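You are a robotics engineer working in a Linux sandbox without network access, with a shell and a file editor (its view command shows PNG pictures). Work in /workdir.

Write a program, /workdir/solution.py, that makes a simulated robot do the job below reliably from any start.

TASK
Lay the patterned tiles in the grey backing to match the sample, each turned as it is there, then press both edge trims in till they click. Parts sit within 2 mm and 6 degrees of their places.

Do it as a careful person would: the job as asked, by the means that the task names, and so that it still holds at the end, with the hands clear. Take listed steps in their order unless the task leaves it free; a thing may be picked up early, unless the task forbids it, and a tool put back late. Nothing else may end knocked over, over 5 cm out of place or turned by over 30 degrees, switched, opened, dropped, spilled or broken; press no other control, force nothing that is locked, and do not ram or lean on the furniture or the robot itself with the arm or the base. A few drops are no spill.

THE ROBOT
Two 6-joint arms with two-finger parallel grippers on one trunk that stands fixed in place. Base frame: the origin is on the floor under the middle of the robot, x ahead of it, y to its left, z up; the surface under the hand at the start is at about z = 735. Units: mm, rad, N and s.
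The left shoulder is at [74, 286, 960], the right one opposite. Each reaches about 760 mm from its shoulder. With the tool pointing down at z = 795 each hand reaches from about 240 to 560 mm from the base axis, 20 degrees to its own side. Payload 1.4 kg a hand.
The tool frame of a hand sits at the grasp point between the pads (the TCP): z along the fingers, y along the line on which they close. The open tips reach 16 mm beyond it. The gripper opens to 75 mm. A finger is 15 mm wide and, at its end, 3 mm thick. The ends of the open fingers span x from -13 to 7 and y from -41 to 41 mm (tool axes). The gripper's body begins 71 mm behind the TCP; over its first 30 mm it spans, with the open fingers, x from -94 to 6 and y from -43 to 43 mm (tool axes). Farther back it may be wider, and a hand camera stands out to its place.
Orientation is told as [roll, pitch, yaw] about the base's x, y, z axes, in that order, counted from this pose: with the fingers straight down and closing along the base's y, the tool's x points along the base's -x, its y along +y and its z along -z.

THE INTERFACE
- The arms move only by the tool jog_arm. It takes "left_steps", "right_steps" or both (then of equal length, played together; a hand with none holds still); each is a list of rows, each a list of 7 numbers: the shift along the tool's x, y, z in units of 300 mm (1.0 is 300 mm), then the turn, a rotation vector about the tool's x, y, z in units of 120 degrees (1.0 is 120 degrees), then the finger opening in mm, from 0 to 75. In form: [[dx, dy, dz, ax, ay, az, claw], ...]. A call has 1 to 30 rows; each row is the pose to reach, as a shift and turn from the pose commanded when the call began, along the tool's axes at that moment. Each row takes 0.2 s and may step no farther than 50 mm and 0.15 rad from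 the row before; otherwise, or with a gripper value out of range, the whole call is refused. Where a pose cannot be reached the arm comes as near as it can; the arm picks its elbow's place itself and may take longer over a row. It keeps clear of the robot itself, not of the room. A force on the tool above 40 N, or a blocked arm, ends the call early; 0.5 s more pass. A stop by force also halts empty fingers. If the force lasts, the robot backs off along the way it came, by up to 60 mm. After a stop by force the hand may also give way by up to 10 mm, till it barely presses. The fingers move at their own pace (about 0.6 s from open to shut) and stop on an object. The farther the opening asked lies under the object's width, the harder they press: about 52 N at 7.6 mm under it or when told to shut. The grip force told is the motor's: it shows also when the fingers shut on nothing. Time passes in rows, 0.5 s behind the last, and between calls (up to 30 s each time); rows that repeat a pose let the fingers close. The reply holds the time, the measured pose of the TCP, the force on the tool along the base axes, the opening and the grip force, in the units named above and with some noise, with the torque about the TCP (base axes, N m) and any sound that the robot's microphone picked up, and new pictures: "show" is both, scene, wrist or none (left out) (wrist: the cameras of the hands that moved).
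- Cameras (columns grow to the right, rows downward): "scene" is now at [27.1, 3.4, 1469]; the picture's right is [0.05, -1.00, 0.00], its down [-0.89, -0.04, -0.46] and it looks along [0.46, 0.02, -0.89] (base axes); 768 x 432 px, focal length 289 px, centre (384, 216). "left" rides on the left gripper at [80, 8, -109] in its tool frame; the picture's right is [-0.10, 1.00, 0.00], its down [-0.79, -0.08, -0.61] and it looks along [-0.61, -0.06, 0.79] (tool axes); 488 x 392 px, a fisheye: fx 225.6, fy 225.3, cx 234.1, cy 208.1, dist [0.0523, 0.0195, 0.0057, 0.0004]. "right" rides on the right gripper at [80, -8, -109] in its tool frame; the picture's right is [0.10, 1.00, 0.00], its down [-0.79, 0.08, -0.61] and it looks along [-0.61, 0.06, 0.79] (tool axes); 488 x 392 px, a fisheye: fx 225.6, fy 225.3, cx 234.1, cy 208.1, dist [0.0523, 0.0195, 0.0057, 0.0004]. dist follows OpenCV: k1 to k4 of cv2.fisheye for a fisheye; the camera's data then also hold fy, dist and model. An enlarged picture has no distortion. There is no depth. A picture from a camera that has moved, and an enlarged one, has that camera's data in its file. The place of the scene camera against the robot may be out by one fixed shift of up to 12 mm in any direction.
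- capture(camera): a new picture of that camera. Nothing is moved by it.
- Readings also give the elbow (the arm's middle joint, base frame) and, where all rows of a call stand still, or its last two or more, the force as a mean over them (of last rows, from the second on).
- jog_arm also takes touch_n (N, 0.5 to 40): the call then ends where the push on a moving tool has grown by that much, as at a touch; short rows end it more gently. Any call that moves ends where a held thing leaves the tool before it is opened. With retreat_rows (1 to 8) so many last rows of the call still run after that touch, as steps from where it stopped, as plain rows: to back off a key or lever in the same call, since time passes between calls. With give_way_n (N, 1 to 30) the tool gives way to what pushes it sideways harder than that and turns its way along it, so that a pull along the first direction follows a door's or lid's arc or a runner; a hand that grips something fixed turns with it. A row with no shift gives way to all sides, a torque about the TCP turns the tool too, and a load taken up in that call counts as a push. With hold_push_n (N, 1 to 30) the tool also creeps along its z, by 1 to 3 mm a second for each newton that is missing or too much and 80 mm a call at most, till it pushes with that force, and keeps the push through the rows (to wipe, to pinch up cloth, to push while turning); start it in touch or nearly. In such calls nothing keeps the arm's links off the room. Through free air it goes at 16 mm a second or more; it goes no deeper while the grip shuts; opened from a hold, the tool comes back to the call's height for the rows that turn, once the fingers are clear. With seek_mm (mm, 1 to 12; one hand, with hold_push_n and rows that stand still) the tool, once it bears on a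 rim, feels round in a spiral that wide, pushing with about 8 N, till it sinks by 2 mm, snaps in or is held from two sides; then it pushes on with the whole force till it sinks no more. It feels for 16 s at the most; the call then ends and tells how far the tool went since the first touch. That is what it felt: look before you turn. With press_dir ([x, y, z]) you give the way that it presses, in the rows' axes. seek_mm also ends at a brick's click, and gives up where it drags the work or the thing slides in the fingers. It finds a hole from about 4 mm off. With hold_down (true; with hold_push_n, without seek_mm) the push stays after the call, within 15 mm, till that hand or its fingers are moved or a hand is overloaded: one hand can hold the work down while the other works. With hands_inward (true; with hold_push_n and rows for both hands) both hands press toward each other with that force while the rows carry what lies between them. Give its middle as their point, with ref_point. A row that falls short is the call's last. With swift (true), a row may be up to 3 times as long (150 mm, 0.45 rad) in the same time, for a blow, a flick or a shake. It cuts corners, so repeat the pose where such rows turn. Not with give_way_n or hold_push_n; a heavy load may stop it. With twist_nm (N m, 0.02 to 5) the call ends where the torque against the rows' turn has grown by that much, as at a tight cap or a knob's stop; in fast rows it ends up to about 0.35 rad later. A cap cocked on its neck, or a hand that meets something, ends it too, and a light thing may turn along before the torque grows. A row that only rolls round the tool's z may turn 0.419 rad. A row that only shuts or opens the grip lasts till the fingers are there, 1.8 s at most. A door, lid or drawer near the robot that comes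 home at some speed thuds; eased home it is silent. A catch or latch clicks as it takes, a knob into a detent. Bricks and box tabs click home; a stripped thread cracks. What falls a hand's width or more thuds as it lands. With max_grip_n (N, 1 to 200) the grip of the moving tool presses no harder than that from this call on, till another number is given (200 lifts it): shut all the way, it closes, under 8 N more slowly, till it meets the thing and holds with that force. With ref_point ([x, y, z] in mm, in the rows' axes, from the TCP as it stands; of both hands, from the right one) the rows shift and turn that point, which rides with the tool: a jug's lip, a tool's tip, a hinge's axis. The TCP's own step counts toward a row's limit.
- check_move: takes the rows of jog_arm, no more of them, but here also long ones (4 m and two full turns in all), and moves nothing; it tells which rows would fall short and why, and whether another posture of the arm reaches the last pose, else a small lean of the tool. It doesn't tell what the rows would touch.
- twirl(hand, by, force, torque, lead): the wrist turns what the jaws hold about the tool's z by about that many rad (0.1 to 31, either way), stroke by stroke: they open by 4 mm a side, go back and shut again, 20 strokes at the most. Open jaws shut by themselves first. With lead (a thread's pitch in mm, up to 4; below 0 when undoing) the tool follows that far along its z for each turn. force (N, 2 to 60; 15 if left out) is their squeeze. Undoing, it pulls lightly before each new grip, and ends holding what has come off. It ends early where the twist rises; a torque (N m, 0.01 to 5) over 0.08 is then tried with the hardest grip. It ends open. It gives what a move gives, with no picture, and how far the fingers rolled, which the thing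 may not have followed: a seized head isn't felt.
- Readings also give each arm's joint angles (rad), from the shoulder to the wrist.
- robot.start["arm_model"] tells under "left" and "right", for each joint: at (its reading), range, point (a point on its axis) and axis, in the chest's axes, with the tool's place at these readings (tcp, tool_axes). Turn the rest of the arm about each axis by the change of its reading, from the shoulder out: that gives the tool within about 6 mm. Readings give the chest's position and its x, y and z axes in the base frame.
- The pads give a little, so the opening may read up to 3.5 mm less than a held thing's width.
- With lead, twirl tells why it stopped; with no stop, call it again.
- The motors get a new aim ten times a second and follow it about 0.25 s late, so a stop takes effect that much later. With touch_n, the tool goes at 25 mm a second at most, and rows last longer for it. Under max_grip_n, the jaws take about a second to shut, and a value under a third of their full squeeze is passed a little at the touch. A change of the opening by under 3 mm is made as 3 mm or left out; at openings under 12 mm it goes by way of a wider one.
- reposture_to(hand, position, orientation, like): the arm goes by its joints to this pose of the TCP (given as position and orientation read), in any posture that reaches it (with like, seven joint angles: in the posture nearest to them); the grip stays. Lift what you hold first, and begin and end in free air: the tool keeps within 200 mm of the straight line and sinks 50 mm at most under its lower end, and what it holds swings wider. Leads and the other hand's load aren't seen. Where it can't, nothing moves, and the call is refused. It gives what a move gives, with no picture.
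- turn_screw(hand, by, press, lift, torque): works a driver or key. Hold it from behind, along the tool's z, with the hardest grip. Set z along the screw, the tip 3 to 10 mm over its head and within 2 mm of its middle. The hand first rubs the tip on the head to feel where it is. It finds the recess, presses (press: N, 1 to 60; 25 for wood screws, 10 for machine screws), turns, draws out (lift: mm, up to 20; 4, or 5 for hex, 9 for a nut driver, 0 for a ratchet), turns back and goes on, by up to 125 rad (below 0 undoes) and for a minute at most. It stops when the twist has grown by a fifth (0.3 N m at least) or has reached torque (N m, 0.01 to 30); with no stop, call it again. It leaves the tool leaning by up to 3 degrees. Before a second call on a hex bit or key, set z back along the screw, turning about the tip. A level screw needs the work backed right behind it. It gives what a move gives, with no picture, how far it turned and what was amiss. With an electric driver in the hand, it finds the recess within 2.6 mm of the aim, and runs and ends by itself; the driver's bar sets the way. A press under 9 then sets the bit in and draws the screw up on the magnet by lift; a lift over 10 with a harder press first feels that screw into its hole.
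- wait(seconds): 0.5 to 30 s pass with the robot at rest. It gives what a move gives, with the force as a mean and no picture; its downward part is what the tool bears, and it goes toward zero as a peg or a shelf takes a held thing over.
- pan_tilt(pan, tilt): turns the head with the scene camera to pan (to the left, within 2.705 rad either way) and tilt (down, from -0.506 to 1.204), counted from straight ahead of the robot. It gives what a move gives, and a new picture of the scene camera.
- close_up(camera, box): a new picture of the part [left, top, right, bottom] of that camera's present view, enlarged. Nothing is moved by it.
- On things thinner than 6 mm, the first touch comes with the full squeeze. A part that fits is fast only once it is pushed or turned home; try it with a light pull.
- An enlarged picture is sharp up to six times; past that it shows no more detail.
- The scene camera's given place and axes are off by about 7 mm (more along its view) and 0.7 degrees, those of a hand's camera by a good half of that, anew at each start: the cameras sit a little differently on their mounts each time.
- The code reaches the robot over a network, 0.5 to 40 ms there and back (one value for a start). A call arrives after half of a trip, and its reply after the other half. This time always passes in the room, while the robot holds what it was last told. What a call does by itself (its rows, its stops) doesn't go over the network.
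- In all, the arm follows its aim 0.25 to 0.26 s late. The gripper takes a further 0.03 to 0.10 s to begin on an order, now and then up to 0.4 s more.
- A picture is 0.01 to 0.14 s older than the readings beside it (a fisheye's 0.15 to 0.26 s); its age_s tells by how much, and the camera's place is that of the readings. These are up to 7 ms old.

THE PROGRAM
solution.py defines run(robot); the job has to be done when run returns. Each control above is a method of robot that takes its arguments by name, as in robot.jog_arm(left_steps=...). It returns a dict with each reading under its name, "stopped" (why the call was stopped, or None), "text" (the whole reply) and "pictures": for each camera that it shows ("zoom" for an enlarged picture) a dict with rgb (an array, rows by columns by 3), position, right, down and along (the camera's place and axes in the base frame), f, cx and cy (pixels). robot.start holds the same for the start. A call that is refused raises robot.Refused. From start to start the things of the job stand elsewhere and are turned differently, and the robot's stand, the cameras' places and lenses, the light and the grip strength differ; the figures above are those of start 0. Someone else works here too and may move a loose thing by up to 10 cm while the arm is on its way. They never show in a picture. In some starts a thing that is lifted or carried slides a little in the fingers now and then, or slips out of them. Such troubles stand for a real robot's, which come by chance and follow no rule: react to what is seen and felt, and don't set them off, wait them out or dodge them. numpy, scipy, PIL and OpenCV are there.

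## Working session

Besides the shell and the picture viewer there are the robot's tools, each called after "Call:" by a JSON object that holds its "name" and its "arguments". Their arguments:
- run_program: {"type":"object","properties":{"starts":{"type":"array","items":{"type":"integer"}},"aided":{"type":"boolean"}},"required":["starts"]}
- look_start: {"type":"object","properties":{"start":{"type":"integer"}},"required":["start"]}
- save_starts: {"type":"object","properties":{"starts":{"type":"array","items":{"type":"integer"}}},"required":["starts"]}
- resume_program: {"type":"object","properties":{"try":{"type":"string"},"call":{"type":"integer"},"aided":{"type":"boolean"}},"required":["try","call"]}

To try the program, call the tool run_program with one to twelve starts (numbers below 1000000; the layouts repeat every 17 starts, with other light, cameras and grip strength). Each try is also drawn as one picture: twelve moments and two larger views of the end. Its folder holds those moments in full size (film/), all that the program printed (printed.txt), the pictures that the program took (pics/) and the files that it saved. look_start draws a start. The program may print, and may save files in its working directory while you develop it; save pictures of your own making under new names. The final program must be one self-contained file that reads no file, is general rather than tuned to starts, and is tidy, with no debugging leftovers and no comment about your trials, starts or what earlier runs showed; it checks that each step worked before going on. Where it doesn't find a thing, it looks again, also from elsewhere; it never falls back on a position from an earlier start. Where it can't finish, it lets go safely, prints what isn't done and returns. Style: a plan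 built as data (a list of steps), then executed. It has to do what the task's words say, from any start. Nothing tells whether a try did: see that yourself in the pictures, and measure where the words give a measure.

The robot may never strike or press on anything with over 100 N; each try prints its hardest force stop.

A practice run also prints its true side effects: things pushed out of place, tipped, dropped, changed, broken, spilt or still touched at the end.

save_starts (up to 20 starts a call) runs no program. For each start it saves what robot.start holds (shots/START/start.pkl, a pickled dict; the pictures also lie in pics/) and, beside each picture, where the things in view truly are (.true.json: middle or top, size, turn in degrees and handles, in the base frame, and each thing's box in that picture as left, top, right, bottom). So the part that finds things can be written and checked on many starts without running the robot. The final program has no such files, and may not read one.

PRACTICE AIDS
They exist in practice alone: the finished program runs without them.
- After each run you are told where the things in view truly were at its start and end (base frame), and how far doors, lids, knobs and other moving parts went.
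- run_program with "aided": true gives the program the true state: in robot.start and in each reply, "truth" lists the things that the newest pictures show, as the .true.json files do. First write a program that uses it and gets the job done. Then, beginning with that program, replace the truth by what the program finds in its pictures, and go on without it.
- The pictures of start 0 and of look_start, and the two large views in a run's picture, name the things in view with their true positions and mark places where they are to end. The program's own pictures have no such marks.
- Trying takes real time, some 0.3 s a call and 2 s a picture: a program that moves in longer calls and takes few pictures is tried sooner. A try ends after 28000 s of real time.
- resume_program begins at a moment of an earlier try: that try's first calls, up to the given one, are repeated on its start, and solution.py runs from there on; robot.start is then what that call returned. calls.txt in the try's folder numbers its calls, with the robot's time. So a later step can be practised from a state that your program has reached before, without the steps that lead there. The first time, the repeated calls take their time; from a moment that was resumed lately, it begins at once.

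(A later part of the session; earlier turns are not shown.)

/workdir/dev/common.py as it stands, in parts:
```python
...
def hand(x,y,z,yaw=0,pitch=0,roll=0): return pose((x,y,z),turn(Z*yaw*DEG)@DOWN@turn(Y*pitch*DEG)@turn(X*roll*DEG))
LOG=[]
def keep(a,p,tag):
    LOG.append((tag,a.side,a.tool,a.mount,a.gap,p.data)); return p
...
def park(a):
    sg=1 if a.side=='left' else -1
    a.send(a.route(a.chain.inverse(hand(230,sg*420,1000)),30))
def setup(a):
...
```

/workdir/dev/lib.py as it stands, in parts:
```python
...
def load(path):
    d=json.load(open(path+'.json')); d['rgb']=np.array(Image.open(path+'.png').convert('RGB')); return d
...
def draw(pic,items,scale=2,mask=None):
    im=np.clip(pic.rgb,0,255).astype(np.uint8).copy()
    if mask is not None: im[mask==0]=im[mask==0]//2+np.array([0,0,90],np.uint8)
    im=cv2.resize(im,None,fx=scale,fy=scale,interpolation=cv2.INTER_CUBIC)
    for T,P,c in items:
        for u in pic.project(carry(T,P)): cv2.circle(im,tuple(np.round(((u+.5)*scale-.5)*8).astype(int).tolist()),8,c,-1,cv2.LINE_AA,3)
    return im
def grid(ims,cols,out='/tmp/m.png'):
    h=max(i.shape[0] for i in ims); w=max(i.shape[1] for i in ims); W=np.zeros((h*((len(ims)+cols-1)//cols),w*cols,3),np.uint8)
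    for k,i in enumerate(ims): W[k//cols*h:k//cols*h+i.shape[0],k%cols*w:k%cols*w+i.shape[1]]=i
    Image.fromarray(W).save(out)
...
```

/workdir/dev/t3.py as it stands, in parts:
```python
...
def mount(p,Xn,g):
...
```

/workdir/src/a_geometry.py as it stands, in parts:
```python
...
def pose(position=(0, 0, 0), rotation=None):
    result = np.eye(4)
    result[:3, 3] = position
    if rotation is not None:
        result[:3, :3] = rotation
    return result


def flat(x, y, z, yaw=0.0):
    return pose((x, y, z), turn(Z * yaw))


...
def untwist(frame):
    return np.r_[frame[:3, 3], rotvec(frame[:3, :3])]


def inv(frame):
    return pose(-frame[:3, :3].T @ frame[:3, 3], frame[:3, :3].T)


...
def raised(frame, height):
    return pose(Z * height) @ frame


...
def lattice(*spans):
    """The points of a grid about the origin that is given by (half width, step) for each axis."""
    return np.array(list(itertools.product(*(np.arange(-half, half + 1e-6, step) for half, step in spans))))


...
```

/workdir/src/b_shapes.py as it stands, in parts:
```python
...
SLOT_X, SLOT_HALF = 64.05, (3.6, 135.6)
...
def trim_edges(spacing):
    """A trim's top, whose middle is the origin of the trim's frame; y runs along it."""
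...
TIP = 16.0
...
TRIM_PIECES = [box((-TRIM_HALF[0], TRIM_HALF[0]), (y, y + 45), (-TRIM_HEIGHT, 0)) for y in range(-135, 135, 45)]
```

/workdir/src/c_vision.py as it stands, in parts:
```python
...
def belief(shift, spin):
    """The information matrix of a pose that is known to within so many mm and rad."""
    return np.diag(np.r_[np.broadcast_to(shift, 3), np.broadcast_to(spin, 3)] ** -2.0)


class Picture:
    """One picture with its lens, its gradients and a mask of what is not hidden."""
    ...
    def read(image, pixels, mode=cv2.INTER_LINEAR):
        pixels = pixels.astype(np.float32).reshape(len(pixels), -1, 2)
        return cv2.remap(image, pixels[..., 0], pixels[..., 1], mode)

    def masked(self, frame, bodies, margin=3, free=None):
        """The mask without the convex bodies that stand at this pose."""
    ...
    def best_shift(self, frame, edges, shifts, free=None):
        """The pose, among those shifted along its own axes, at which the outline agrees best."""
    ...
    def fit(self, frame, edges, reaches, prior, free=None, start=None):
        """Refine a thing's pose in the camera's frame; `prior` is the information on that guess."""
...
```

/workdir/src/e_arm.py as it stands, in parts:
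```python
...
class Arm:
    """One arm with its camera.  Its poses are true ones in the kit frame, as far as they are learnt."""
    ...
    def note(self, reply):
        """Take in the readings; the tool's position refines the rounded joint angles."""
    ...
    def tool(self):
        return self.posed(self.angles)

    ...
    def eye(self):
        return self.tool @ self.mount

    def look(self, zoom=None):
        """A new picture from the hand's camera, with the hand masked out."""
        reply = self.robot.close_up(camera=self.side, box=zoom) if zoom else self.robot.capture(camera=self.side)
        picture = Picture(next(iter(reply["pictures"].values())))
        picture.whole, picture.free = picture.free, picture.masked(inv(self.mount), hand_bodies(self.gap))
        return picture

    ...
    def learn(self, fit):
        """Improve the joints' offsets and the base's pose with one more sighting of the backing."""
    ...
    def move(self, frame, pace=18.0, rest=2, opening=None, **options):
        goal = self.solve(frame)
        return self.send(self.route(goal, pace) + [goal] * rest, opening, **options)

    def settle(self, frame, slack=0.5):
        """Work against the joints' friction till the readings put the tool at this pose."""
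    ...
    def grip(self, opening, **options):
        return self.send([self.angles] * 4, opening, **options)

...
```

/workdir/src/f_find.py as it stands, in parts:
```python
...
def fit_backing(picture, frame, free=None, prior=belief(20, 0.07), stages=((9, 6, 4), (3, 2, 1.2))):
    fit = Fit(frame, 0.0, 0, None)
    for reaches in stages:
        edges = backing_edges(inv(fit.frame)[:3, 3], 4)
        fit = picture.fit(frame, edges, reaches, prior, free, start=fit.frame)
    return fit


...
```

```bash
cd /workdir; cat src/e_arm.py src/f_find.py dev/common.py dev/e3.py dev/lib.py dev/build.sh
```

```text
# ---------------------------------------------------------------- arms

OPEN = 75.0
ROW_UNITS = np.repeat([300.0, 120 * DEG], 3)
TIPS_BOX = [130, 110, 340, 280]
JOINT_DOUBT, BASE_DOUBT = 0.05, (15.0, 15.0, 8.0, 0.003, 0.003, 0.05)
READING_RATIO = 120.0
SIGHTING_DOUBT = np.repeat([1.2, 0.004], 3)


class Trouble(Exception):
    """Something did not go as it should; the step may be tried again."""


class Arm:
    """One arm with its camera.  Its poses are true ones in the kit frame, as far as they are learnt."""

    def __init__(self, robot, side):
        self.robot, self.side, self.chain = robot, side, Chain(robot.start, side)
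        self.base, self.offsets, self.sightings = np.eye(4), np.zeros(6), []
        self.note(robot.start)
        self.opening, self.heard = OPEN, ""
        self.mount = inv(self.read) @ Picture(robot.start["pictures"][side]).told

    def note(self, reply):
        """Take in the readings; the tool's position refines the rounded joint angles."""
        angles = np.array(reply[self.side + "_joint angles"])[MOVING_JOINTS]
        frame, jacobian = self.chain.forward(angles)
        push = jacobian[:3]
        miss = np.array(reply[self.side + "_position"]) - frame[:3, 3]
        self.angles = angles + push.T @ np.linalg.solve(push @ push.T + READING_RATIO ** 2 * np.eye(3), miss)
        self.read = self.chain.forward(self.angles)[0]
        self.gap = reply[self.side + "_finger_gap"]
        self.force = np.array(reply[self.side + "_contact_force"])

    def posed(self, angles):
        return self.base @ self.chain.forward(angles + self.offsets)[0]

    def solve(self, frame):
        """The joint readings at which the tool truly has this pose."""
        return self.chain.inverse(inv(self.base) @ frame) - self.offsets

    def room(self, frame):
        return self.chain.room(self.solve(frame))

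    @property
    def tool(self):
        return self.posed(self.angles)

    @property
    def eye(self):
        return self.tool @ self.mount

    def look(self, zoom=None):
        """A new picture from the hand's camera, with the hand masked out."""
        reply = self.robot.close_up(camera=self.side, box=zoom) if zoom else self.robot.capture(camera=self.side)
        picture = Picture(next(iter(reply["pictures"].values())))
        picture.whole, picture.free = picture.free, picture.masked(inv(self.mount), hand_bodies(self.gap))
        return picture

    def find_fingers(self):
        """Learn where the camera sits on the hand from the outline of the open fingers."""
        picture, edges = self.look(TIPS_BOX), finger_edges(self.gap)
        facing = self.mount[:3, :3].T
        start = picture.best_shift(inv(self.mount), edges, lattice((10, 1), (10, 1), (17.5, 2.5)) @ facing, picture.whole)
        fit = picture.fit(start, edges, (2, 1, 0.6), belief(5, 0.006), picture.whole)
        if fit.support > 0.85:
            self.mount = inv(fit.frame)
        return fit.support > 0.85

    def learn(self, fit):
        """Improve the joints' offsets and the base's pose with one more sighting of the backing."""
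        seen = inv(self.mount @ fit.frame)
        lever = np.eye(6)
        lever[:3, 3:] = np.cross(seen[:3, 3], np.eye(3))
        lever[:3, 3:] *= -1
        if not self.sightings:
            guess = seen @ inv(self.tool) @ self.base
            self.base = flat(0, 0, 0, heading(guess))
            self.base[:3, 3] = seen[:3, 3] - self.tool[:3, 3]
            self.first_base, self.drift = self.base, np.zeros(6)
        spread = lever @ np.linalg.inv(fit.information + belief(50, 0.2)) @ lever.T + np.diag(SIGHTING_DOUBT ** 2)
        self.sightings.append((self.angles, seen, np.linalg.inv(spread)))
        prior = np.diag(np.r_[np.full(6, JOINT_DOUBT), BASE_DOUBT] ** -2.0)
        for _ in range(3):
            normal, pull = prior.copy(), -prior @ np.r_[self.offsets, self.drift]
            back = np.kron(np.eye(2), self.base[:3, :3].T)
            for angles, seen, weight in self.sightings:
                frame, jacobian = self.chain.forward(angles + self.offsets)
                rigid = np.eye(6)
                rigid[:3, 3:] = np.cross(frame[:3, 3], np.eye(3))
                jacobian = back.T @ np.c_[jacobian, rigid]
                frame = self.base @ frame
                miss = np.r_[seen[:3, 3] - frame[:3, 3], rotvec(seen[:3, :3] @ frame[:3, :3].T)]
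                weight = weight / (1 + miss @ weight @ miss / 25) if len(self.sightings) > 2 else weight
                normal += jacobian.T @ weight @ jacobian
                pull += jacobian.T @ weight @ miss
            step = np.linalg.solve(normal, pull)
            self.offsets, self.drift = self.offsets + step[:6], self.drift + step[6:]
            self.base = self.first_base @ twist(self.drift)

    def send(self, stations, opening=None, **options):
        """Run the arm from its present readings through these ones.  Tells why it ended early, if it did."""
        self.opening = self.opening if opening is None else float(opening)
        frames = [self.read]
        for angles in stations:
            last, frame = frames[-1], self.chain.forward(angles)[0]
            step = untwist(inv(last) @ frame)
            count = int(max(norm(step[:3]) / 45, norm(step[3:]) / 0.14)) + 1
            frames += [between(last, frame, (k + 1) / count) for k in range(count)]
        for first in range(0, len(frames) - 1, 30):
            steps = [untwist(inv(frames[first]) @ frame) / ROW_UNITS for frame in frames[first + 1:first + 31]]
            rows = [np.round(step, 7).tolist() + [self.opening] for step in steps]
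            reply = self.robot.jog_arm(**{self.side + "_steps": rows}, **options)
            self.note(reply)
            self.reply = reply
            if reply["stopped"] or "out of reach" in reply["text"]:
                return reply["stopped"] or "out of reach"
        return None

    def route(self, goal, pace):
        """Joint angles from the present ones to the goal's, with the tool on a straight line."""
        first = self.angles
        a, b = self.posed(first), self.posed(goal)
        count = max(norm(b[:3, 3] - a[:3, 3]) / pace, np.abs(goal - first).max() / min(0.12, pace / 150))
        count = int(1.5 * count) + 1
        stations = []
        for share in np.arange(1, count) / count:
            share = share * share * (3 - 2 * share)
            angles = first + share * (goal - first)
            straight = self.solve(pose(a[:3, 3] + share * (b[:3, 3] - a[:3, 3]), self.posed(angles)[:3, :3]))
            stations.append(straight if self.chain.room(straight) > 0 else angles)
        return stations + [goal]

    def move(self, frame, pace=18.0, rest=2, opening=None, **options):
        goal = self.solve(frame)
        return self.send(self.route(goal, pace) + [goal] * rest, opening, **options)

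    def settle(self, frame, slack=0.5):
        """Work against the joints' friction till the readings put the tool at this pose."""
        for attempt in range(12):
            miss = untwist(inv(self.tool) @ frame)
            TRACE.append((attempt, np.r_[frame[:3, 3] - self.tool[:3, 3], miss[3:]]))
            if max(np.abs(miss[:3]).max(), 80 * norm(miss[3:])) < slack * (1 + attempt / 10):
                return
            self.move(between(self.tool, frame, 0.85), 4, 1)

    def grip(self, opening, **options):
        return self.send([self.angles] * 4, opening, **options)

TRACE=[]

# ---------------------------------------------------------------- finding things

# A loose or laid part: its kind and the pose of its top.
Part = namedtuple("Part", "kind frame")
TILE_ROUGH = {kind: tile_edges(kind, 7) for kind in KINDS}
TILE_FINE = {kind: tile_edges(kind, 2.5) for kind in KINDS}


def fit_backing(picture, frame, free=None, prior=belief(20, 0.07), stages=((9, 6, 4), (3, 2, 1.2))):
    fit = Fit(frame, 0.0, 0, None)
    for reaches in stages:
        edges = backing_edges(inv(fit.frame)[:3, 3], 4)
        fit = picture.fit(frame, edges, reaches, prior, free, start=fit.frame)
    return fit


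def search_backing(picture, eye, x_range, y_range, yaws, free=None):
    """The backing in the camera's frame, wherever it lies near the xy plane of the frame that `eye` is in."""
    best, edges = None, rough_backing_edges()
    for lean in ((0, 0, 0), (4, 0, 0), (-4, 0, 0), (0, 4, 0), (0, -4, 0)):
        plane = inv(pose(eye[:3, 3], turn(np.array(lean) * DEG) @ eye[:3, :3]))
        view = TopView(picture, plane, x_range, y_range, 2.5, free)
        for _, place in view.search(edges, yaws, 0.05, 30, least_seen=0.5, most=3):
            fit = fit_backing(picture, plane @ place, free)
            if best is None or fit.count * fit.support > best.count * best.support:
                best = fit
        if best and best.support > 0.85:
            break
    return best if best and best.support > 0.7 and best.count > 300 else None


def fit_tile(picture, kind, frame, prior, reaches=(3, 2, 1, 0.7), free=None):
    return picture.fit(frame, TILE_FINE[kind], reaches, prior, free)


def search_tiles(picture, plane, x_range, y_range, yaws=np.arange(0, 360, 6) * DEG, free=None):
    """Fits of the tiles that lie near the xy plane of `plane`, the best first, as (kind, fit)."""
    view, found = TopView(picture, plane, x_range, y_range, 2.0, free), []
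    for kind in KINDS:
        for _, place in view.search(TILE_ROUGH[kind], yaws, 0.3, 30, least_seen=0.6, most=10):
            fit = fit_tile(picture, kind, plane @ place, belief(12, 0.1), (5, 3, 2, 1), free)
            if fit.support > 0.7 and fit.count > 0.5 * len(TILE_FINE[kind].mix):
                found.append((kind, fit))
    kept = []
    for kind, fit in sorted(found, key=lambda item: -item[1].support):
        if all(norm(np.cross(fit.frame[:3, 3], other.frame[:3, 3])) > 25 * norm(fit.frame[:3, 3]) for _, other in kept):
            kept.append((kind, fit))
    return kept


import pickle
np.set_printoptions(precision=2,suppress=True,linewidth=200)
U=np.repeat([1,DEG],3)
def hand(x,y,z,yaw=0,pitch=0,roll=0): return pose((x,y,z),turn(Z*yaw*DEG)@DOWN@turn(Y*pitch*DEG)@turn(X*roll*DEG))
LOG=[]
def keep(a,p,tag):
    LOG.append((tag,a.side,a.tool,a.mount,a.gap,p.data)); return p
_init=Picture.__init__
def _i(s,d): _init(s,d); s.data=d
Picture.__init__=_i
def park(a):
    sg=1 if a.side=='left' else -1
    a.send(a.route(a.chain.inverse(hand(230,sg*420,1000)),30))
def setup(a):
    sg=1 if a.side=='left' else -1
    a.move(hand(370,sg*60,1000),30); print(a.side,'fingers',a.find_fingers(),a.mount[:3,3])
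    f=search_backing(a.look(),raised(a.eye,-765),(150,750),(-400,500),np.arange(-90,90,3)*DEG); a.learn(f)
    for x,y,z,yaw in((-40,sg*60,150,0),(-40,sg*150,110,-sg*80),(-60,sg*50,130,sg*40)):
        T=hand(x,y,z,yaw)
        while a.room(T)<.05: T=pose((-10,sg*8,0))@T
        a.move(T,30); p=keep(a,a.look(),'cal'); f=fit_backing(p,inv(a.eye))
        if f.support<.85: f=search_backing(p,a.eye,(-110,110),(-180,180),np.arange(-8,9,2)*DEG)
        if f: print(' cal %.2f'%f.support,untwist(inv(a.tool)@inv(a.mount@f.frame))/U); a.learn(f)
def see_tile(a,kind,guess,tag,prior=None,rng=6):
    p=keep(a,a.look(TIPS_BOX),tag); T=inv(a.eye)@guess
    T=p.best_shift(T,TILE_FINE[kind],lattice((rng,1),(rng,1),(0,1)))
    f=fit_tile(p,kind,T,belief(6,.03) if prior is None else prior); return a.eye@f.frame,f,p
def see_kit(a,p,laid,held=None,guess=np.eye(4),**kw):
    free=p.free
    for T in laid: free=p.masked(inv(a.eye)@guess@T,[TILE_BODY],3,free)
    if held is not None: free=p.masked(inv(a.mount)@held,[TILE_BODY],3,free)
    f=fit_backing(p,inv(a.eye)@guess,free,**kw); return a.eye@f.frame,f
def run(robot):
  try:
    A={n:Arm(robot,n) for n in('left','right')}; park(A['right']); a=A['left']; setup(a)
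    a.move(hand(0,200,150),30); p=a.look(); f=fit_backing(p,inv(a.eye)); a.learn(f)
    tiles=[(k,a.eye@g.frame) for k,g in search_tiles(p,inv(a.eye)@flat(0,0,-4),(-130,180),(170,380))]
    print([(k,T[:3,3].round()) for k,T in tiles]); laid=[]
    jobs=[(4,(0,0),0,3.5),(3,(1.5,0),0,3.5),(9,(0,-1.5),0,3.5),(8,(-1.5,1),-15,4),(2,(0,2.5),0,3.5)]
    for (kind,T),(cell,off,pitch,depth) in zip(tiles,jobs):
        T=flat(T[0,3],T[1,3],-2,heading(T)); k=-round(heading(T)/QUARTER)
        G=flat(0,0,-depth,k*QUARTER)@hand(0,0,0,0,pitch)@pose((-1.5 if pitch==0 else -6,0,-TIP))
        a.move(raised(T@G,45),opening=68); a.move(raised(T@G,20)); a.settle(raised(T@G,20),2)
        T,f,p=see_tile(a,kind,T,'hover'); print(kind,'hover %.2f'%f.support,untwist(T)[:3],tilt(T)/DEG)
        for it in range(4):
            a.move(T@G,8); n=len(TRACE); a.settle(T@G,.6)
            T,f,p=see_tile(a,kind,T,'low',rng=3); e=untwist(inv(a.tool)@T@G)/U; print('  low %.2f'%f.support,len(TRACE)-n,e)
            if abs(e[2])<.7 and norm(e[:2])<2: break
        a.grip(40,max_grip_n=25); print('  gap',a.gap,a.reply['left_finger_force'],a.force)
        T,f,p=see_tile(a,kind,T,'shut',rng=3); H=inv(a.tool)@T; print('  shut %.2f'%f.support,untwist(G@H)/U)
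        print('  ',a.move(raised(a.tool,35),8),a.gap)
        T,f,p=see_tile(a,kind,a.tool@H,'held',rng=2); H=inv(a.tool)@T; print('  held %.2f'%f.support,untwist(G@H)/U)
        goal=flat(CELLS[cell][0]+off[0],CELLS[cell][1]+off[1],8+4.8,-k*QUARTER)
        a.move(raised(goal,22)@inv(H)); a.settle(raised(goal,15)@inv(H),2)
        K,f=see_kit(a,keep(a,a.look(),'over'),laid,H); a.learn(f); K=a.eye@f.frame; print('  kit %.2f'%f.support,f.count,untwist(K)/U)
        for it in range(6):
            a.move(K@goal@inv(H),6); n=len(TRACE); a.settle(K@goal@inv(H),.5)
            K1,f1=see_kit(a,keep(a,a.look(),'placef'),laid,H,K,stages=((3,2,1.2),))
            T,f,p=see_tile(a,kind,a.tool@H,'place',rng=2); H=inv(a.tool)@T
            K,f2=see_kit(a,p,laid,H,K1,prior=f1.information+belief(20,.1),stages=((2,1,.7),))
            e=untwist(inv(goal)@inv(K)@T); e=np.r_[goal[:3,:3]@e[:3],goal[:3,:3]@e[3:]/DEG]
            print('  place %.2f %.2f %.2f'%(f.support,f1.support,f2.support),len(TRACE)-n,e,'fish',(inv(K1)@T-goal)[:3,3],'hand',untwist(G@H)[:3],a.force)
            if abs(e[:2]).max()<.5 and abs(e[2])<1: break
        a.grip(57); print('  ',[l for l in a.reply['text'].split('\n') if 'sound' in l or 'hear' in l])
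        a.move(raised(a.tool,15),8,opening=75)
        K1,f1=see_kit(a,keep(a,a.look(),'afterf'),laid+[goal],None,K,stages=((3,2,1.2),))
        seat=flat(*CELLS[cell],8,-k*QUARTER); T,f,p=see_tile(a,kind,K1@seat,'after',rng=3)
        K,f2=see_kit(a,p,laid+[seat],None,K1,prior=f1.information+belief(20,.1),stages=((2,1,.7),))
        e=inv(K)@T; print('  RESULT %.2f'%f.support,(e-seat)[:3,3],rotvec(e[:3,:3]@seat[:3,:3].T)/DEG); laid.append(seat)
        a.move(raised(a.tool,25))
  finally: pickle.dump(LOG,open('log.pkl','wb')); pickle.dump(TRACE,open('trace.pkl','wb'))
import glob as _g, pickle, json, time, sys
from PIL import Image
for _f in sorted(_g.glob('/workdir/src/*.py')): exec(compile(open(_f).read(),_f,'exec'))
np.set_printoptions(precision=2,suppress=True,linewidth=200)
def load(path):
    d=json.load(open(path+'.json')); d['rgb']=np.array(Image.open(path+'.png').convert('RGB')); return d
def truth(s):
    T={}
    for c in ['scene','left','right']:
        for t in json.load(open(f'/workdir/shots/{s}/pics/000_{c}.true.json'))['things']: T[(t['name'],tuple(t['centre']))]=t
    return list(T.values())
def draw(pic,items,scale=2,mask=None):
    im=np.clip(pic.rgb,0,255).astype(np.uint8).copy()
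    if mask is not None: im[mask==0]=im[mask==0]//2+np.array([0,0,90],np.uint8)
    im=cv2.resize(im,None,fx=scale,fy=scale,interpolation=cv2.INTER_CUBIC)
    for T,P,c in items:
        for u in pic.project(carry(T,P)): cv2.circle(im,tuple(np.round(((u+.5)*scale-.5)*8).astype(int).tolist()),8,c,-1,cv2.LINE_AA,3)
    return im
def grid(ims,cols,out='/tmp/m.png'):
    h=max(i.shape[0] for i in ims); w=max(i.shape[1] for i in ims); W=np.zeros((h*((len(ims)+cols-1)//cols),w*cols,3),np.uint8)
    for k,i in enumerate(ims): W[k//cols*h:k//cols*h+i.shape[0],k%cols*w:k%cols*w+i.shape[1]]=i
    Image.fromarray(W).save(out)
def plot(series,w=300,h=240,title=''):
    im=np.full((h,w,3),255,np.uint8); xs=np.concatenate([np.array(x,float) for x,y in series]); ys=np.concatenate([np.array(y,float) for x,y in series])
    fx=lambda x:10+(w-20)*(np.array(x)-xs.min())/(np.ptp(xs)+1e-9); fy=lambda y:h-10-(h-30)*(np.array(y)-ys.min())/(np.ptp(ys)+1e-9)
    for k,(x,y) in enumerate(series):
        c=[(200,0,0),(0,0,200),(0,150,0),(150,100,0)][k%4]; P=np.c_[fx(x),fy(y)].astype(np.int32); cv2.polylines(im,[P],False,c,1,cv2.LINE_AA)
        for p in P: cv2.circle(im,tuple(p.tolist()),2,c,-1)
    cv2.putText(im,'%s x%.0f..%.0f y%.1f..%.1f'%(title,xs.min(),xs.max(),ys.min(),ys.max()),(4,14),0,.42,(0,0,0),1,cv2.LINE_AA); return im
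#!/bin/bash
cd /workdir; cat src/*.py "$@" > solution.py; python3 -m py_compile solution.py && wc -l solution.py
```

View /workdir/start0/pics/000_scene.png

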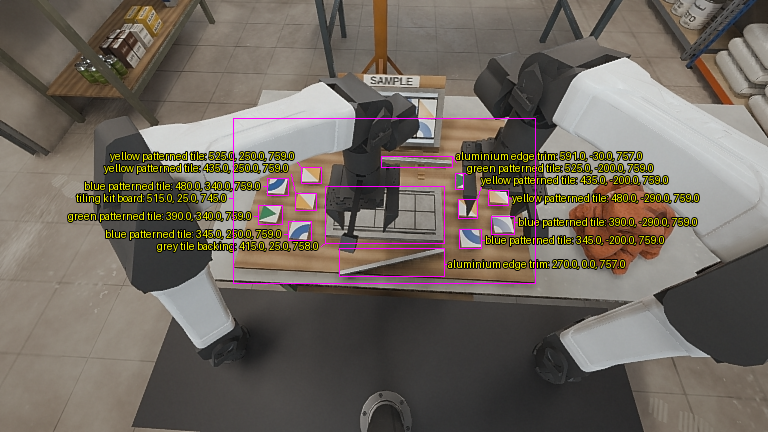

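```bash
cd /workdir; ls runs; ls runs/009_start11 runs/009_start11/film; cat runs/009_start11/printed.txt | head -80; cat dev/r1.py; cat shots/11/pics/000_scene.true.json | head -c 3000
```

```text
002_start1
003_start7
004_start7
005_start1
005_start11
005_start8
006_start1
006_start11
007_start1
007_start11
008_start11
009_start11
runs/009_start11:
calls.txt
film
film.png
log.pkl
pics
printed.txt
solution.py
trace.pkl

runs/009_start11/film:
00_0s.png
01_20s.png
02_44s.png
03_60s.png
04_79s.png
05_95s.png
06_119s.png
07_142s.png
08_169s.png
09_199s.png
10_249s.png
11_277s.png
left fingers True [  79.5     7.8  -105.54]
 cal 0.96 [ 1.4  -2.56 -0.1  -0.18 -0.04  0.01]
 cal 0.99 [-3.13 -2.99  1.3  -0.37 -0.27  0.01]
 cal 0.95 [-2.31  1.75 -0.83 -0.25  0.19 -0.13]
[('blue', array([-70., 226.,  -2.])), ('green', array([-25., 315.,  -0.])), ('yellow', array([ 19., 225.,  -1.])), ('blue', array([ 64., 315.,  -1.])), ('yellow', array([110., 226.,  -2.]))]
blue hover 1.00 [-71.09 226.86  -2.08] 0.24448497540250802
  low 1.00 2 [ 0.27 -0.13 -0.88  0.04  0.16 -0.04]
  low 1.00 2 [-0.54 -1.14 -0.6  -0.32 -0.14  0.16]
  gap 49.3 21.2 [ 0.   0.3 -0.6]
  shut 1.00 [-0.06 -0.03 -0.23  0.11 -0.13 -0.16]
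   None 49.3
  held 0.91 [ 0.09 -0.07 -0.38  0.15 -0.12 -0.17]
  kit 0.91 743 [-1.56 -1.3   0.01  0.02  0.05 -0.13]
  place 0.90 0.91 0.55 1 [ 0.47  0.56 -0.18 -0.01  0.1   0.19] fish [ 0.51  0.68 -0.13] hand [ 0.17 -0.07 -0.49] [0.  0.4 0.5]
  place 0.90 0.90 0.62 5 [-0.64 -0.14 -0.59  0.05  0.12 -0.07] fish [-0.59 -0.   -0.51] hand [ 0.19 -0.05 -0.56] [0.1 0.7 0.2]
  place 0.90 0.90 0.60 5 [-0.54 -0.38  0.21 -0.02  0.17 -0.03] fish [-0.49 -0.24  0.29] hand [ 0.12 -0.05 -0.43] [ 1.  -1.6 -1.3]
  place 0.90 0.89 0.61 2 [-0.53 -0.02 -0.61  0.06 -0.03 -0.05] fish [-0.47  0.12 -0.51] hand [ 0.21 -0.05 -0.58] [ 2.4 -1.5 -0.7]
  place 0.90 0.90 0.59 3 [-0.06 -0.31 -0.01  0.03  0.03 -0.04] fish [-0.   -0.16  0.07] hand [ 0.12 -0.05 -0.43] [-0.6 -0.3 -1. ]
   []
  RESULT 0.94 [ 0.33  0.42 -0.3 ] [-0.06  0.39 -0.  ]
green hover 1.00 [-25.06 317.44  -2.01] 0.5108665048184777
  low 1.00 1 [ 0.58  0.14  0.   -0.5   0.12 -0.08]
  gap 49.3 20.7 [ 0.4 -0.6  0.5]
  shut 1.00 [-0.47  0.    2.21 -0.13 -0.21 -0.14]
   None 49.3
  held 1.00 [-0.42 -0.04  2.3  -0.04 -0.18 -0.18]
  kit 0.90 675 [-1.59 -1.85  0.64 -0.14  0.06 -0.15]
  place 1.00 0.91 0.57 6 [-0.36 -0.85 -0.03 -0.25  0.03 -0.2 ] fish [-0.28 -0.76 -0.09] hand [-0.55  0.    2.06] [ 0.7 -0.7 -0.3]
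  place 1.00 0.90 0.58 3 [-0.31 -0.6   0.03 -0.15 -0.03  0.05] fish [-0.24 -0.52 -0.01] hand [-0.54  0.    2.08] [ 1.2  0.1 -0.3]
  place 1.00 0.91 0.57 2 [-0.96  0.88  0.27  0.3   0.15  0.11] fish [-0.89  0.94  0.23] hand [-0.46 -0.    2.2 ] [-2.7  1.5 -0.2]
  place 1.00 0.90 0.57 4 [ 1.2  -1.2   0.73 -0.21 -0.26  0.03] fish [ 1.28 -1.12  0.68] hand [-0.5  -0.02  2.14] [-0.1 -0.3  1. ]
  place 0.98 0.91 0.56 7 [-0.22 -0.03 -0.78 -0.19  0.05 -0.27] fish [-0.15  0.05 -0.82] hand [-0.61 -0.01  1.95] [ 0.2  0.6 -1.1]
   []
  RESULT 1.00 [ 0.45 -0.04 -0.43] [-0.1  -0.16  0.1 ]
yellow hover 1.00 [ 19.91 226.7   -2.37] 0.7132945714892112
  low 1.00 4 [ 0.98 -1.15  0.06  0.03 -0.07  0.08]
  gap 49.3 21.9 [ 0.4 -0.3  1.5]
  shut 0.91 [ 0.13 -1.18  1.4  -0.49 -0.08 -0.28]
   None 49.3
  held 0.91 [ 0.15 -1.1   1.26 -0.3  -0.02 -0.2 ]
  kit 0.98 626 [-0.59 -0.41 -0.22  0.01  0.18 -0.04]
  place 0.91 0.97 0.63 3 [-0.62 -0.18 -0.22 -0.28  0.36  0.03] fish [-0.62 -0.19 -0.07] hand [ 0.1  -1.25  1.53] [-0.8  1.   0.5]
  place 0.93 0.96 0.62 2 [-0.05 -0.49 -0.04 -0.1   0.13  0.17] fish [-0.05 -0.5   0.09] hand [ 0.12 -1.16  1.38] [ 0.  -0.4 -0.4]
   []
  RESULT 0.86 [ 0.82 -1.36  1.4 ] [-2.2  -0.84  1.03]
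blue hover 1.00 [ 65.26 317.48  -1.79] 0.6236161645590955
  low 0.92 2 [ 0.31 -0.12 -0.49 -0.17 -0.34  0.04]
  gap 49.0 20.7 [-0.1 -0.8  0.4]
  shut 0.93 [-0.01 -0.49  3.45  0.31 -0.3  -0.38]
   None 49.0
  held 0.92 [ 0.42 -0.62  3.84  0.4  -0.55 -0.51]
  kit 0.88 547 [ 0.72 -0.46  0.42 -0.19 -0.13  0.04]
  place 0.91 0.87 0.50 4 [ 0.02 -1.84  0.97 -0.38  0.13 -0.24] fish [ 0.01 -1.88  0.99] hand [ 0.37 -0.65  3.77] [0.9 0.8 2.3]
  place 0.91 0.87 0.51 8 [ 0.41 -1.55  1.05 -0.14  0.15 -0.18] fish [ 0.4  -1.58  1.07] hand [ 0.36 -0.65  3.78] [-1.2  0.5  2.6]
  place 0.94 0.87 0.34 5 [ 0.31  0.76  0.64 -0.02 -0.11  0.21] fish [0.31 0.74 0.65] hand [ 0.66 -0.71  4.06] [-0.9 -0.3  5.7]
  place 0.95 0.87 0.44 2 [ 0.26  0.79  0.71 -0.04 -0.07  0.08] fish [0.26 0.76 0.72] hand [ 0.77 -0.74  4.14] [-0.8  0.1  6.2]
  place 0.95 0.87 0.36 2 [ 0.24  0.75  0.73 -0.03 -0.08  0.08] fish [0.24 0.73 0.75] hand [ 0.78 -0.74  4.15] [-0.4  0.2  7.6]
  place 0.95 0.86 0.29 6 [ 0.27  0.74  0.8   0.17 -0.07  0.07] fish [0.27 0.72 0.81] hand [ 0.77 -0.74  4.15] [0.  1.2 9.3]
   []
  RESULT 0.85 [ 0.3   0.09 -0.12] [ 0.04 -0.32  0.02]
yellow hover 1.00 [110.14 226.13  -2.28] 0.5770535399655786
  low 1.00 1 [ 0.22  0.09 -0.18 -0.22 -0.05  0.19]
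  gap 49.3 21.6 [0.  0.6 0. ]
  shut 0.91 [-0.14  0.15  3.08  0.54  0.07 -0.29]
   None 49.3
  held 0.91 [-0.15  0.14  3.06  0.5   0.09 -0.27]
  kit 0.91 546 [-0.61 -0.53  0.85 -0.17 -0.01 -0.13]
  place 0.91 0.92 0.58 9 [ 0.24 -0.59  2.28 -0.26  0.01 -0.34] fish [ 0.29 -0.42  2.29] hand [-0.16  0.21  3.19] [0.4 0.1 5.7]
  place 0.92 0.92 0.57 11 [ 0.2  -0.57  2.08 -0.19  0.1   0.07] fish [ 0.25 -0.4   2.09] hand [-0.16  0.24  3.22] [ 0.2 -0.4 11.8]
  place 0.92 0.93 0.57 10 [ 0.17 -0.42  1.84 -0.02  0.07 -0.01] fish [ 0.22 -0.26  1.84] hand [-0.16  0.23  3.21] [-0.5 -0.2 19. ]
  place 0.92 0.94 0.56 10 [ 0.12 -0.28  1.79 -0.09 -0.04 -0.07] fish [ 0.17 -0.12  1.79] hand [-0.15  0.23  3.21] [ 0.2 -0.6 23.5]
  place 0.92 0.93 0.60 8 [ 0.09 -0.18  1.76 -0.24 -0.23 -0.12] fish [0.14 0.01 1.76] hand [-0.15  0.22  3.2 ] [ 0.2 -0.7 27.5]
  place 0.92 0.93 0.59 6 [ 0.15 -0.18  1.65 -0.06 -0.02 -0.07] fish [0.2  0.01 1.65] hand [-0.16  0.23  3.21] [-1.3 -0.1 30.1]
   []
  RESULT 1.00 [ 0.61 -0.26 -0.08] [0.3  0.1  0.14]
exec(open('/workdir/dev/lib.py').read()); exec(open('/workdir/dev/common.py').read())
st=pickle.load(open('shots/11/start.pkl','rb')); C={n:Chain(st,n) for n in('left','right')}
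for x,y in((495,25),(540,25),(590,-25),(590,125),(595,25),(640,25),(640,125),(659,100),(608,-144),(529,25),(529,125),(479,-25),(251,125),(223,-37)):
    o=[]
    for off in(0,35,70):
      best=None
      for n in C:
        for yaw in(-90,90):
            for pitch in(0,-10,-20,-30,10):
                for roll in range(0,50,2):
                    T=pose((x,y-off*np.sign(yaw),762),turn(-Y*roll*DEG))@hand(0,0,0,yaw,pitch)@pose((-1.5,0,-16))
                    if min(C[n].room(C[n].inverse(raised(T,h))) for h in(0,40))>.03:
                        c=roll+abs(pitch)*.15
                        if best is None or c<best[0]: best=(c,n[0],yaw,'p%d'%pitch,'r%d'%roll)
                        break
      o.append((off,best and best[1:]))
    print(x,y,o)
{"time_s": 0.0, "things": [{"name": "yellow patterned tile", "centre": [385.0, -200.0, 759.0], "size": [50.0, 50.0, 8.0], "yaw": 87.0, "tilt": 0, "foot_top_z": [755.0, 763.0], "box": [461, 215, 484, 237]}, {"name": "blue patterned tile", "centre": [295.0, 250.0, 759.0], "size": [50.0, 50.0, 8.0], "yaw": -93.0, "tilt": 0, "foot_top_z": [755.0, 763.0], "box": [258, 248, 286, 272]}, {"name": "green patterned tile", "centre": [340.0, 340.0, 759.0], "size": [50.0, 50.0, 8.0], "yaw": 177.0, "tilt": 0, "foot_top_z": [755.0, 763.0], "box": [222, 230, 250, 252]}, {"name": "blue patterned tile", "centre": [340.0, -290.0, 759.0], "size": [50.0, 50.0, 8.0], "yaw": -177.0, "tilt": 0, "foot_top_z": [755.0, 763.0], "box": [501, 233, 528, 255]}, {"name": "yellow patterned tile", "centre": [385.0, 250.0, 759.0], "size": [50.0, 50.0, 8.0], "yaw": -90.0, "tilt": 0, "foot_top_z": [755.0, 763.0], "box": [266, 213, 291, 234]}, {"name": "blue patterned tile", "centre": [295.0, -200.0, 759.0], "size": [50.0, 50.0, 8.0], "yaw": 3.0, "tilt": 0, "foot_top_z":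 [755.0, 763.0], "box": [464, 251, 491, 274]}, {"name": "yellow patterned tile", "centre": [430.0, -290.0, 759.0], "size": [50.0, 50.0, 8.0], "yaw": -93.0, "tilt": 0, "foot_top_z": [755.0, 763.0], "box": [496, 199, 520, 220]}, {"name": "green patterned tile", "centre": [475.0, -200.0, 759.0], "size": [50.0, 50.0, 8.0], "yaw": -180.0, "tilt": 0, "foot_top_z": [755.0, 763.0], "box": [457, 183, 480, 202]}, {"name": "yellow patterned tile", "centre": [475.0, 250.0, 759.0], "size": [50.0, 50.0, 8.0], "yaw": 93.0, "tilt": 0, "foot_top_z": [755.0, 763.0], "box": [273, 181, 296, 201]}, {"name": "blue patterned tile", "centre": [430.0, 340.0, 759.0], "size": [50.0, 50.0, 8.0], "yaw": 90.0, "tilt": 0, "foot_top_z": [755.0, 763.0], "box": [231, 197, 257, 217]}, {"name": "aluminium edge trim", "centre": [495.0, 25.0, 757.0], "size": [270.0, 11.0, 21.0], "yaw": -90.0, "tilt": 0, "foot_top_z": [747.0, 768.0], "box": [381, 182, 431, 189]}, {"name": "aluminium edge trim", "centre": [540.0, 25.0, 757.0], "size": [270.0, 11.0, 21.0], "yaw": -90.0, "tilt": 0, "foot_top_z": [747.0, 768.0], "box": [383, 167, 430, 174]}, {"name": "grey tile backing", "centre": [365.0, 25.0, 758.0], "size": [310.0, 164.0, 22.0], "yaw": -90.0, "tilt": 0, "foot_top_z": [747.0, 769.0], "box": [303, 200, 446, 269]}, {"name": "tiling kit board", "centre": [465.0, 25.0, 745.0], "size": [760.0, 550.0, 20.0], "yaw": -90.0, "tilt": 0, "foot_top_z": [735.0, 755.0], "box": [192, 116, 556, 314]}, {"name": "finished border sample", "centre": [660.0, 25.0, 830.0], "size": [310.0, 150.0, 166.0], "yaw": -90.0, "tilt": 0, "foot_top_z": [747.0, 913.0], "box": [343, 69, 442, 159]}, {"name": "orange work t-shirt", "centre": [360.0, -604.0, 776.0], "corners": [[365.0, -484.0, 742.0], [220.0, -562.0, 747.0], [346.0, -717.0, 764.0],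 [500.0, -605.0, 737.0]], "top_z": 876.0, "own_corners": [[224.0, -560.0, 737.0], [360.0, -586.0, 736.0], [274.0, -681.0, 738.0], [290.0, -525.0, 736.0
```

```bash
cd /workdir; cat > /tmp/v.py <<'E'
exec(open('/workdir/dev/lib.py').read())
for s in (11,1):
  L=pickle.load(open(f'runs/007_start{s}/log.pkl','rb'))
  print([(i,l[0]) for i,l in enumerate(L)])
L=pickle.load(open('runs/009_start11/log.pkl','rb'))
print([(i,l[0]) for i,l in enumerate(L)][:12])
grid([draw(Picture(L[i][5]),[],1.6) for i in (0,1,2,len(L)-2)],2)
E
python3 /tmp/v.py; ls runs/005_start11/pics | head -50
```

```text
[(0, 'cal'), (1, 'cal'), (2, 'cal'), (3, 'sample'), (4, 'samplez'), (5, 'sample'), (6, 'samplez'), (7, 'sample'), (8, 'samplez'), (9, 'tile'), (10, 'tilez'), (11, 'tile'), (12, 'tilez'), (13, 'tile'), (14, 'tilez')]
[(0, 'cal'), (1, 'cal'), (2, 'cal'), (3, 'sample'), (4, 'samplez'), (5, 'sample'), (6, 'samplez'), (7, 'sample'), (8, 'samplez'), (9, 'tile'), (10, 'tilez'), (11, 'tile'), (12, 'tilez'), (13, 'tile'), (14, 'tilez')]
[(0, 'cal'), (1, 'cal'), (2, 'cal'), (3, 'hover'), (4, 'low'), (5, 'low'), (6, 'shut'), (7, 'held'), (8, 'over'), (9, 'placef'), (10, 'place'), (11, 'placef')]
000_left.json
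000_left.png
000_right.json
000_right.png
000_scene.json
000_scene.png
003_left.json
003_left.png
006_left.json
006_left.png
008_left.json
008_left.png
011_left.json
011_left.png
013_left.json
013_left.png
016_left.json
016_left.png
018_left.json
018_left.png
021_left.json
021_left.png
023_left.json
023_left.png
026_left.json
026_left.png
028_left.json
028_left.png
030_left.json
030_left.png
033_left.json
033_left.png
035_left.json
035_left.png
038_left.json
038_left.png
040_left.json
040_left.png
044_left.json
044_left.png
046_left.json
046_left.png
048_left.json
048_left.png
051_left.json
051_left.png
053_left.json
053_left.png
055_left.json
055_left.png
```

View /tmp/m.png

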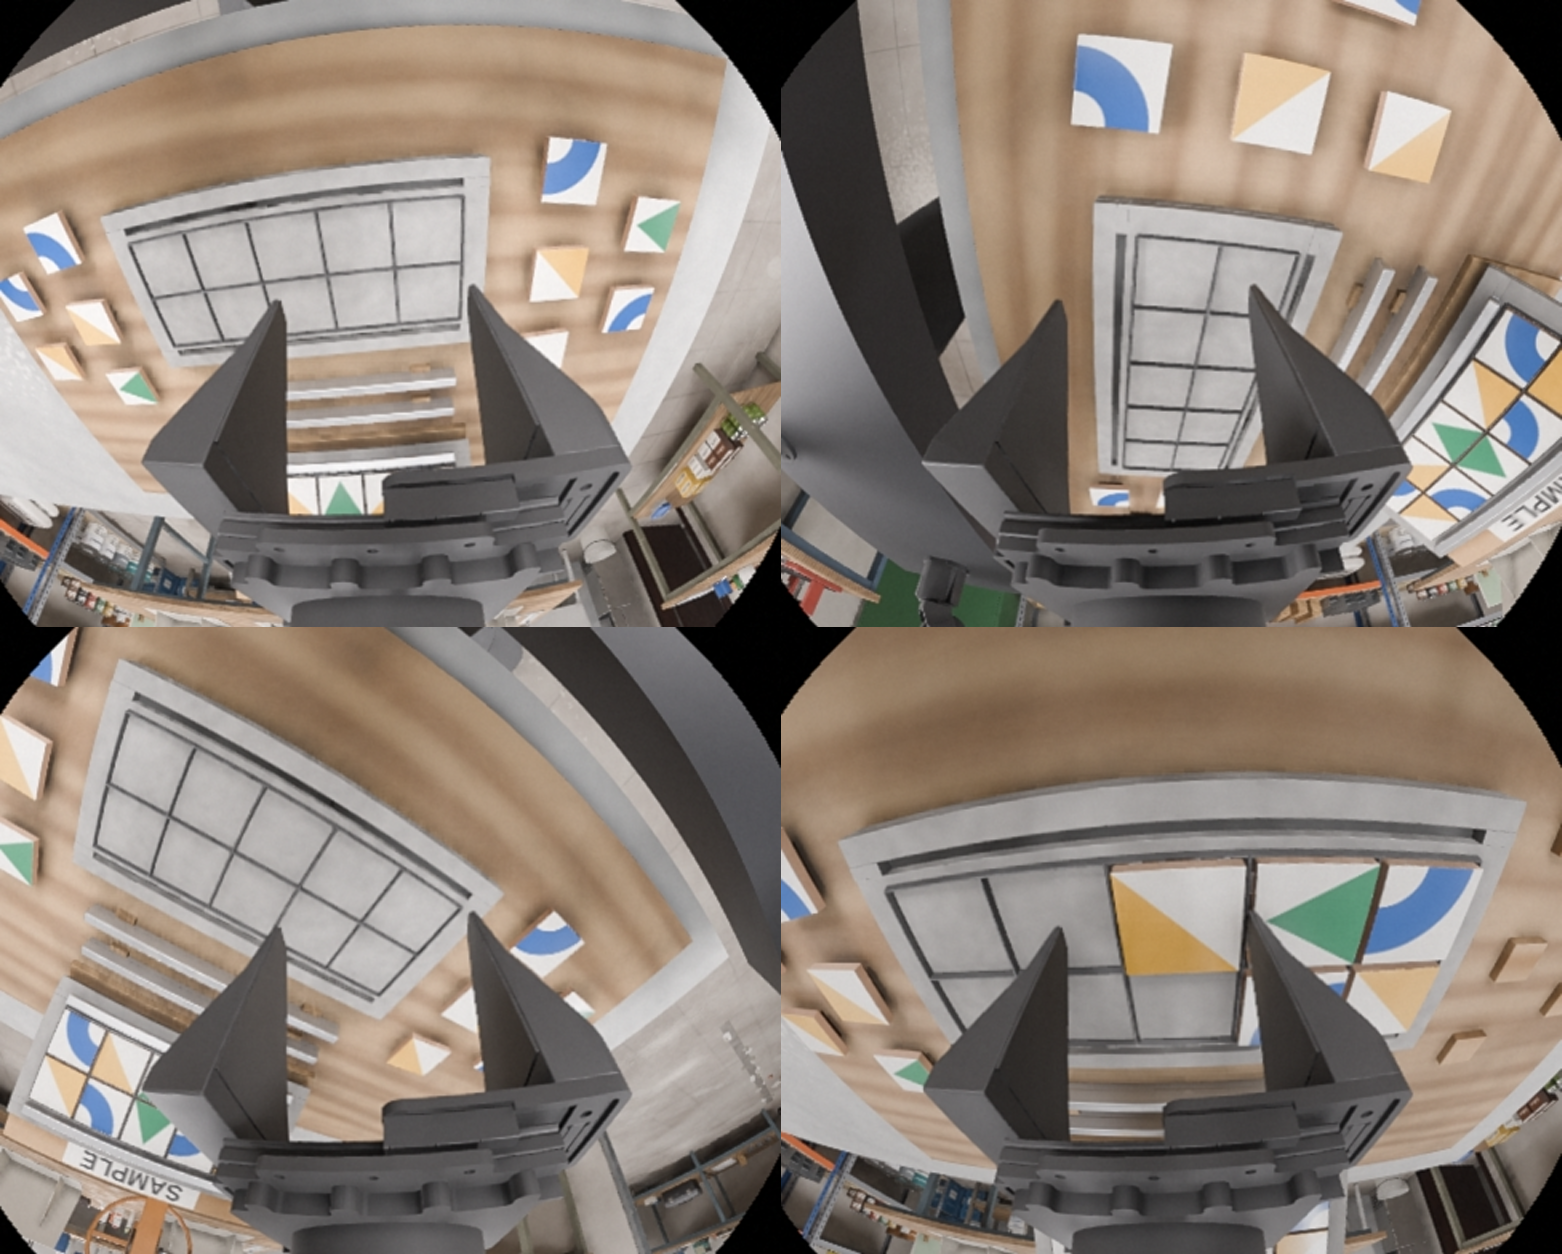

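```bash
cd /workdir; cat > dev/e4.py <<'E'
END_BOX=[160,0,310,120]
MID_BOX=[130,90,340,260]
def see_kit(a,p,masks,guess=np.eye(4),**kw):
    free=p.free
    for T,B in masks: free=p.masked(inv(a.eye)@T,B,3,free)
    f=fit_backing(p,inv(a.eye)@guess,free,**kw); return a.eye@f.frame,f
TE=trim_edges(4)
def tr(reply): return [(t['centre'],t['yaw'],t['tilt']) for t in reply.get('truth',[]) if 'trim' in t['name'] or 'backing' in t['name']] if isinstance(reply.get('truth'),list) else str(reply.get('truth'))[:200]
def run(robot):
  try:
    A={n:Arm(robot,n) for n in('left','right')}; park(A['right']); a=A['left']; setup(a)
    OFF=48; T=flat(130,0,3)
    G=hand(0,OFF,-6,-90)@pose((-1.5,0,-TIP))
    a.move(raised(T@G,70),opening=75); p=keep(a,a.look(),'high'); K,f=see_kit(a,p,[]); a.learn(f); K=a.eye@f.frame; print('kit %.2f'%f.support,untwist(K)/U)
    a.move(raised(K@T@G,20),opening=30); a.settle(raised(K@T@G,20),1.5)
    p=keep(a,a.look(),'hover'); K,f=see_kit(a,p,[]); print('kit %.2f'%f.support,untwist(K)/U)
    T=K@T; f=p.fit(p.best_shift(inv(a.eye)@T,TE,lattice((6,1),(6,1),(0,1))),TE,(3,2,1),belief((6,6,.5),(.003,.003,.05))); T=a.eye@f.frame; print('trim %.2f'%f.support,f.count,untwist(inv(K)@T)/U)
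    keep(a,a.look(END_BOX),'hoverend')
    a.move(T@G,8); a.settle(T@G,.7); keep(a,a.look(),'low')
    a.grip(0,max_grip_n=200); print('gap',a.gap,a.reply['left_finger_force'],a.force)
    p=keep(a,a.look(),'shut'); K,f=see_kit(a,p,[]); T=K@flat(130,0,3); 
    f=p.fit(p.best_shift(inv(a.eye)@T,TE,lattice((6,1),(6,1),(0,1))),TE,(3,2,1),belief((6,6,.5),(.003,.003,.05))); T=a.eye@f.frame; H=inv(a.tool)@T
    print('shut %.2f'%f.support,f.count,untwist(inv(K)@T)/U,untwist(G@H)/U); keep(a,a.look(END_BOX),'shutend'); keep(a,a.look(MID_BOX),'shutmid')
    print(a.move(raised(a.tool,45),8),a.gap,a.force,a.reply['left_wrist_torque'])
    p=keep(a,a.look(),'held'); keep(a,a.look(END_BOX),'heldend'); keep(a,a.look(MID_BOX),'heldmid')
    f=p.fit(inv(a.mount)@H,TE,(3,2,1),belief((2,2,.5),(.02,.003,.02))); print('held %.2f'%f.support,untwist(G@a.mount@f.frame)/U); H=a.mount@f.frame
    goal=flat(SLOT_X,0,21+4)
    a.move(raised(K@goal,15)@inv(H)); 
    for it in range(5):
        p=keep(a,a.look(),'over'); K,f=see_kit(a,p,[(a.tool@H,TRIM_PIECES)],K)
        e=untwist(inv(goal)@inv(K)@a.tool@H)/U; print('over %.2f'%f.support,e)
        if abs(e[0])<.4 and abs(e[1])<.5 and abs(e[5])<.15 and abs(e[2])<1.5: break
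        a.move(K@goal@inv(H),6); a.settle(K@goal@inv(H),.4)
    keep(a,a.look(END_BOX),'overend'); keep(a,a.look(MID_BOX),'overmid')
    for dz in(6,6):
        print(a.move(raised(a.tool,-dz),3),a.force,a.reply['left_wrist_torque'],[l for l in a.reply['text'].split('\n') if 'sound' in l])
        p=keep(a,a.look(),'down'); K,f=see_kit(a,p,[(a.tool@H,TRIM_PIECES)],K); print('down %.2f'%f.support,untwist(inv(goal)@inv(K)@a.tool@H)/U)
        keep(a,a.look(END_BOX),'downend')
    r=robot.jog_arm(left_steps=[[0]*6+[0]]*5,hold_push_n=20,seek_mm=2); a.note(r); print(r['text'][:1500])
    p=keep(a,a.look(),'seek'); K,f=see_kit(a,p,[(a.tool@H,TRIM_PIECES)],K); print('seek %.2f'%f.support,untwist(inv(goal)@inv(K)@a.tool@H)/U); keep(a,a.look(END_BOX),'seekend')
    a.grip(25); a.move(raised(a.tool,40),8,opening=75); keep(a,a.look(),'after')
  finally: pickle.dump(LOG,open('log.pkl','wb'))
E
dev/build.sh dev/common.py dev/e4.py
```

```text
740 solution.py
```

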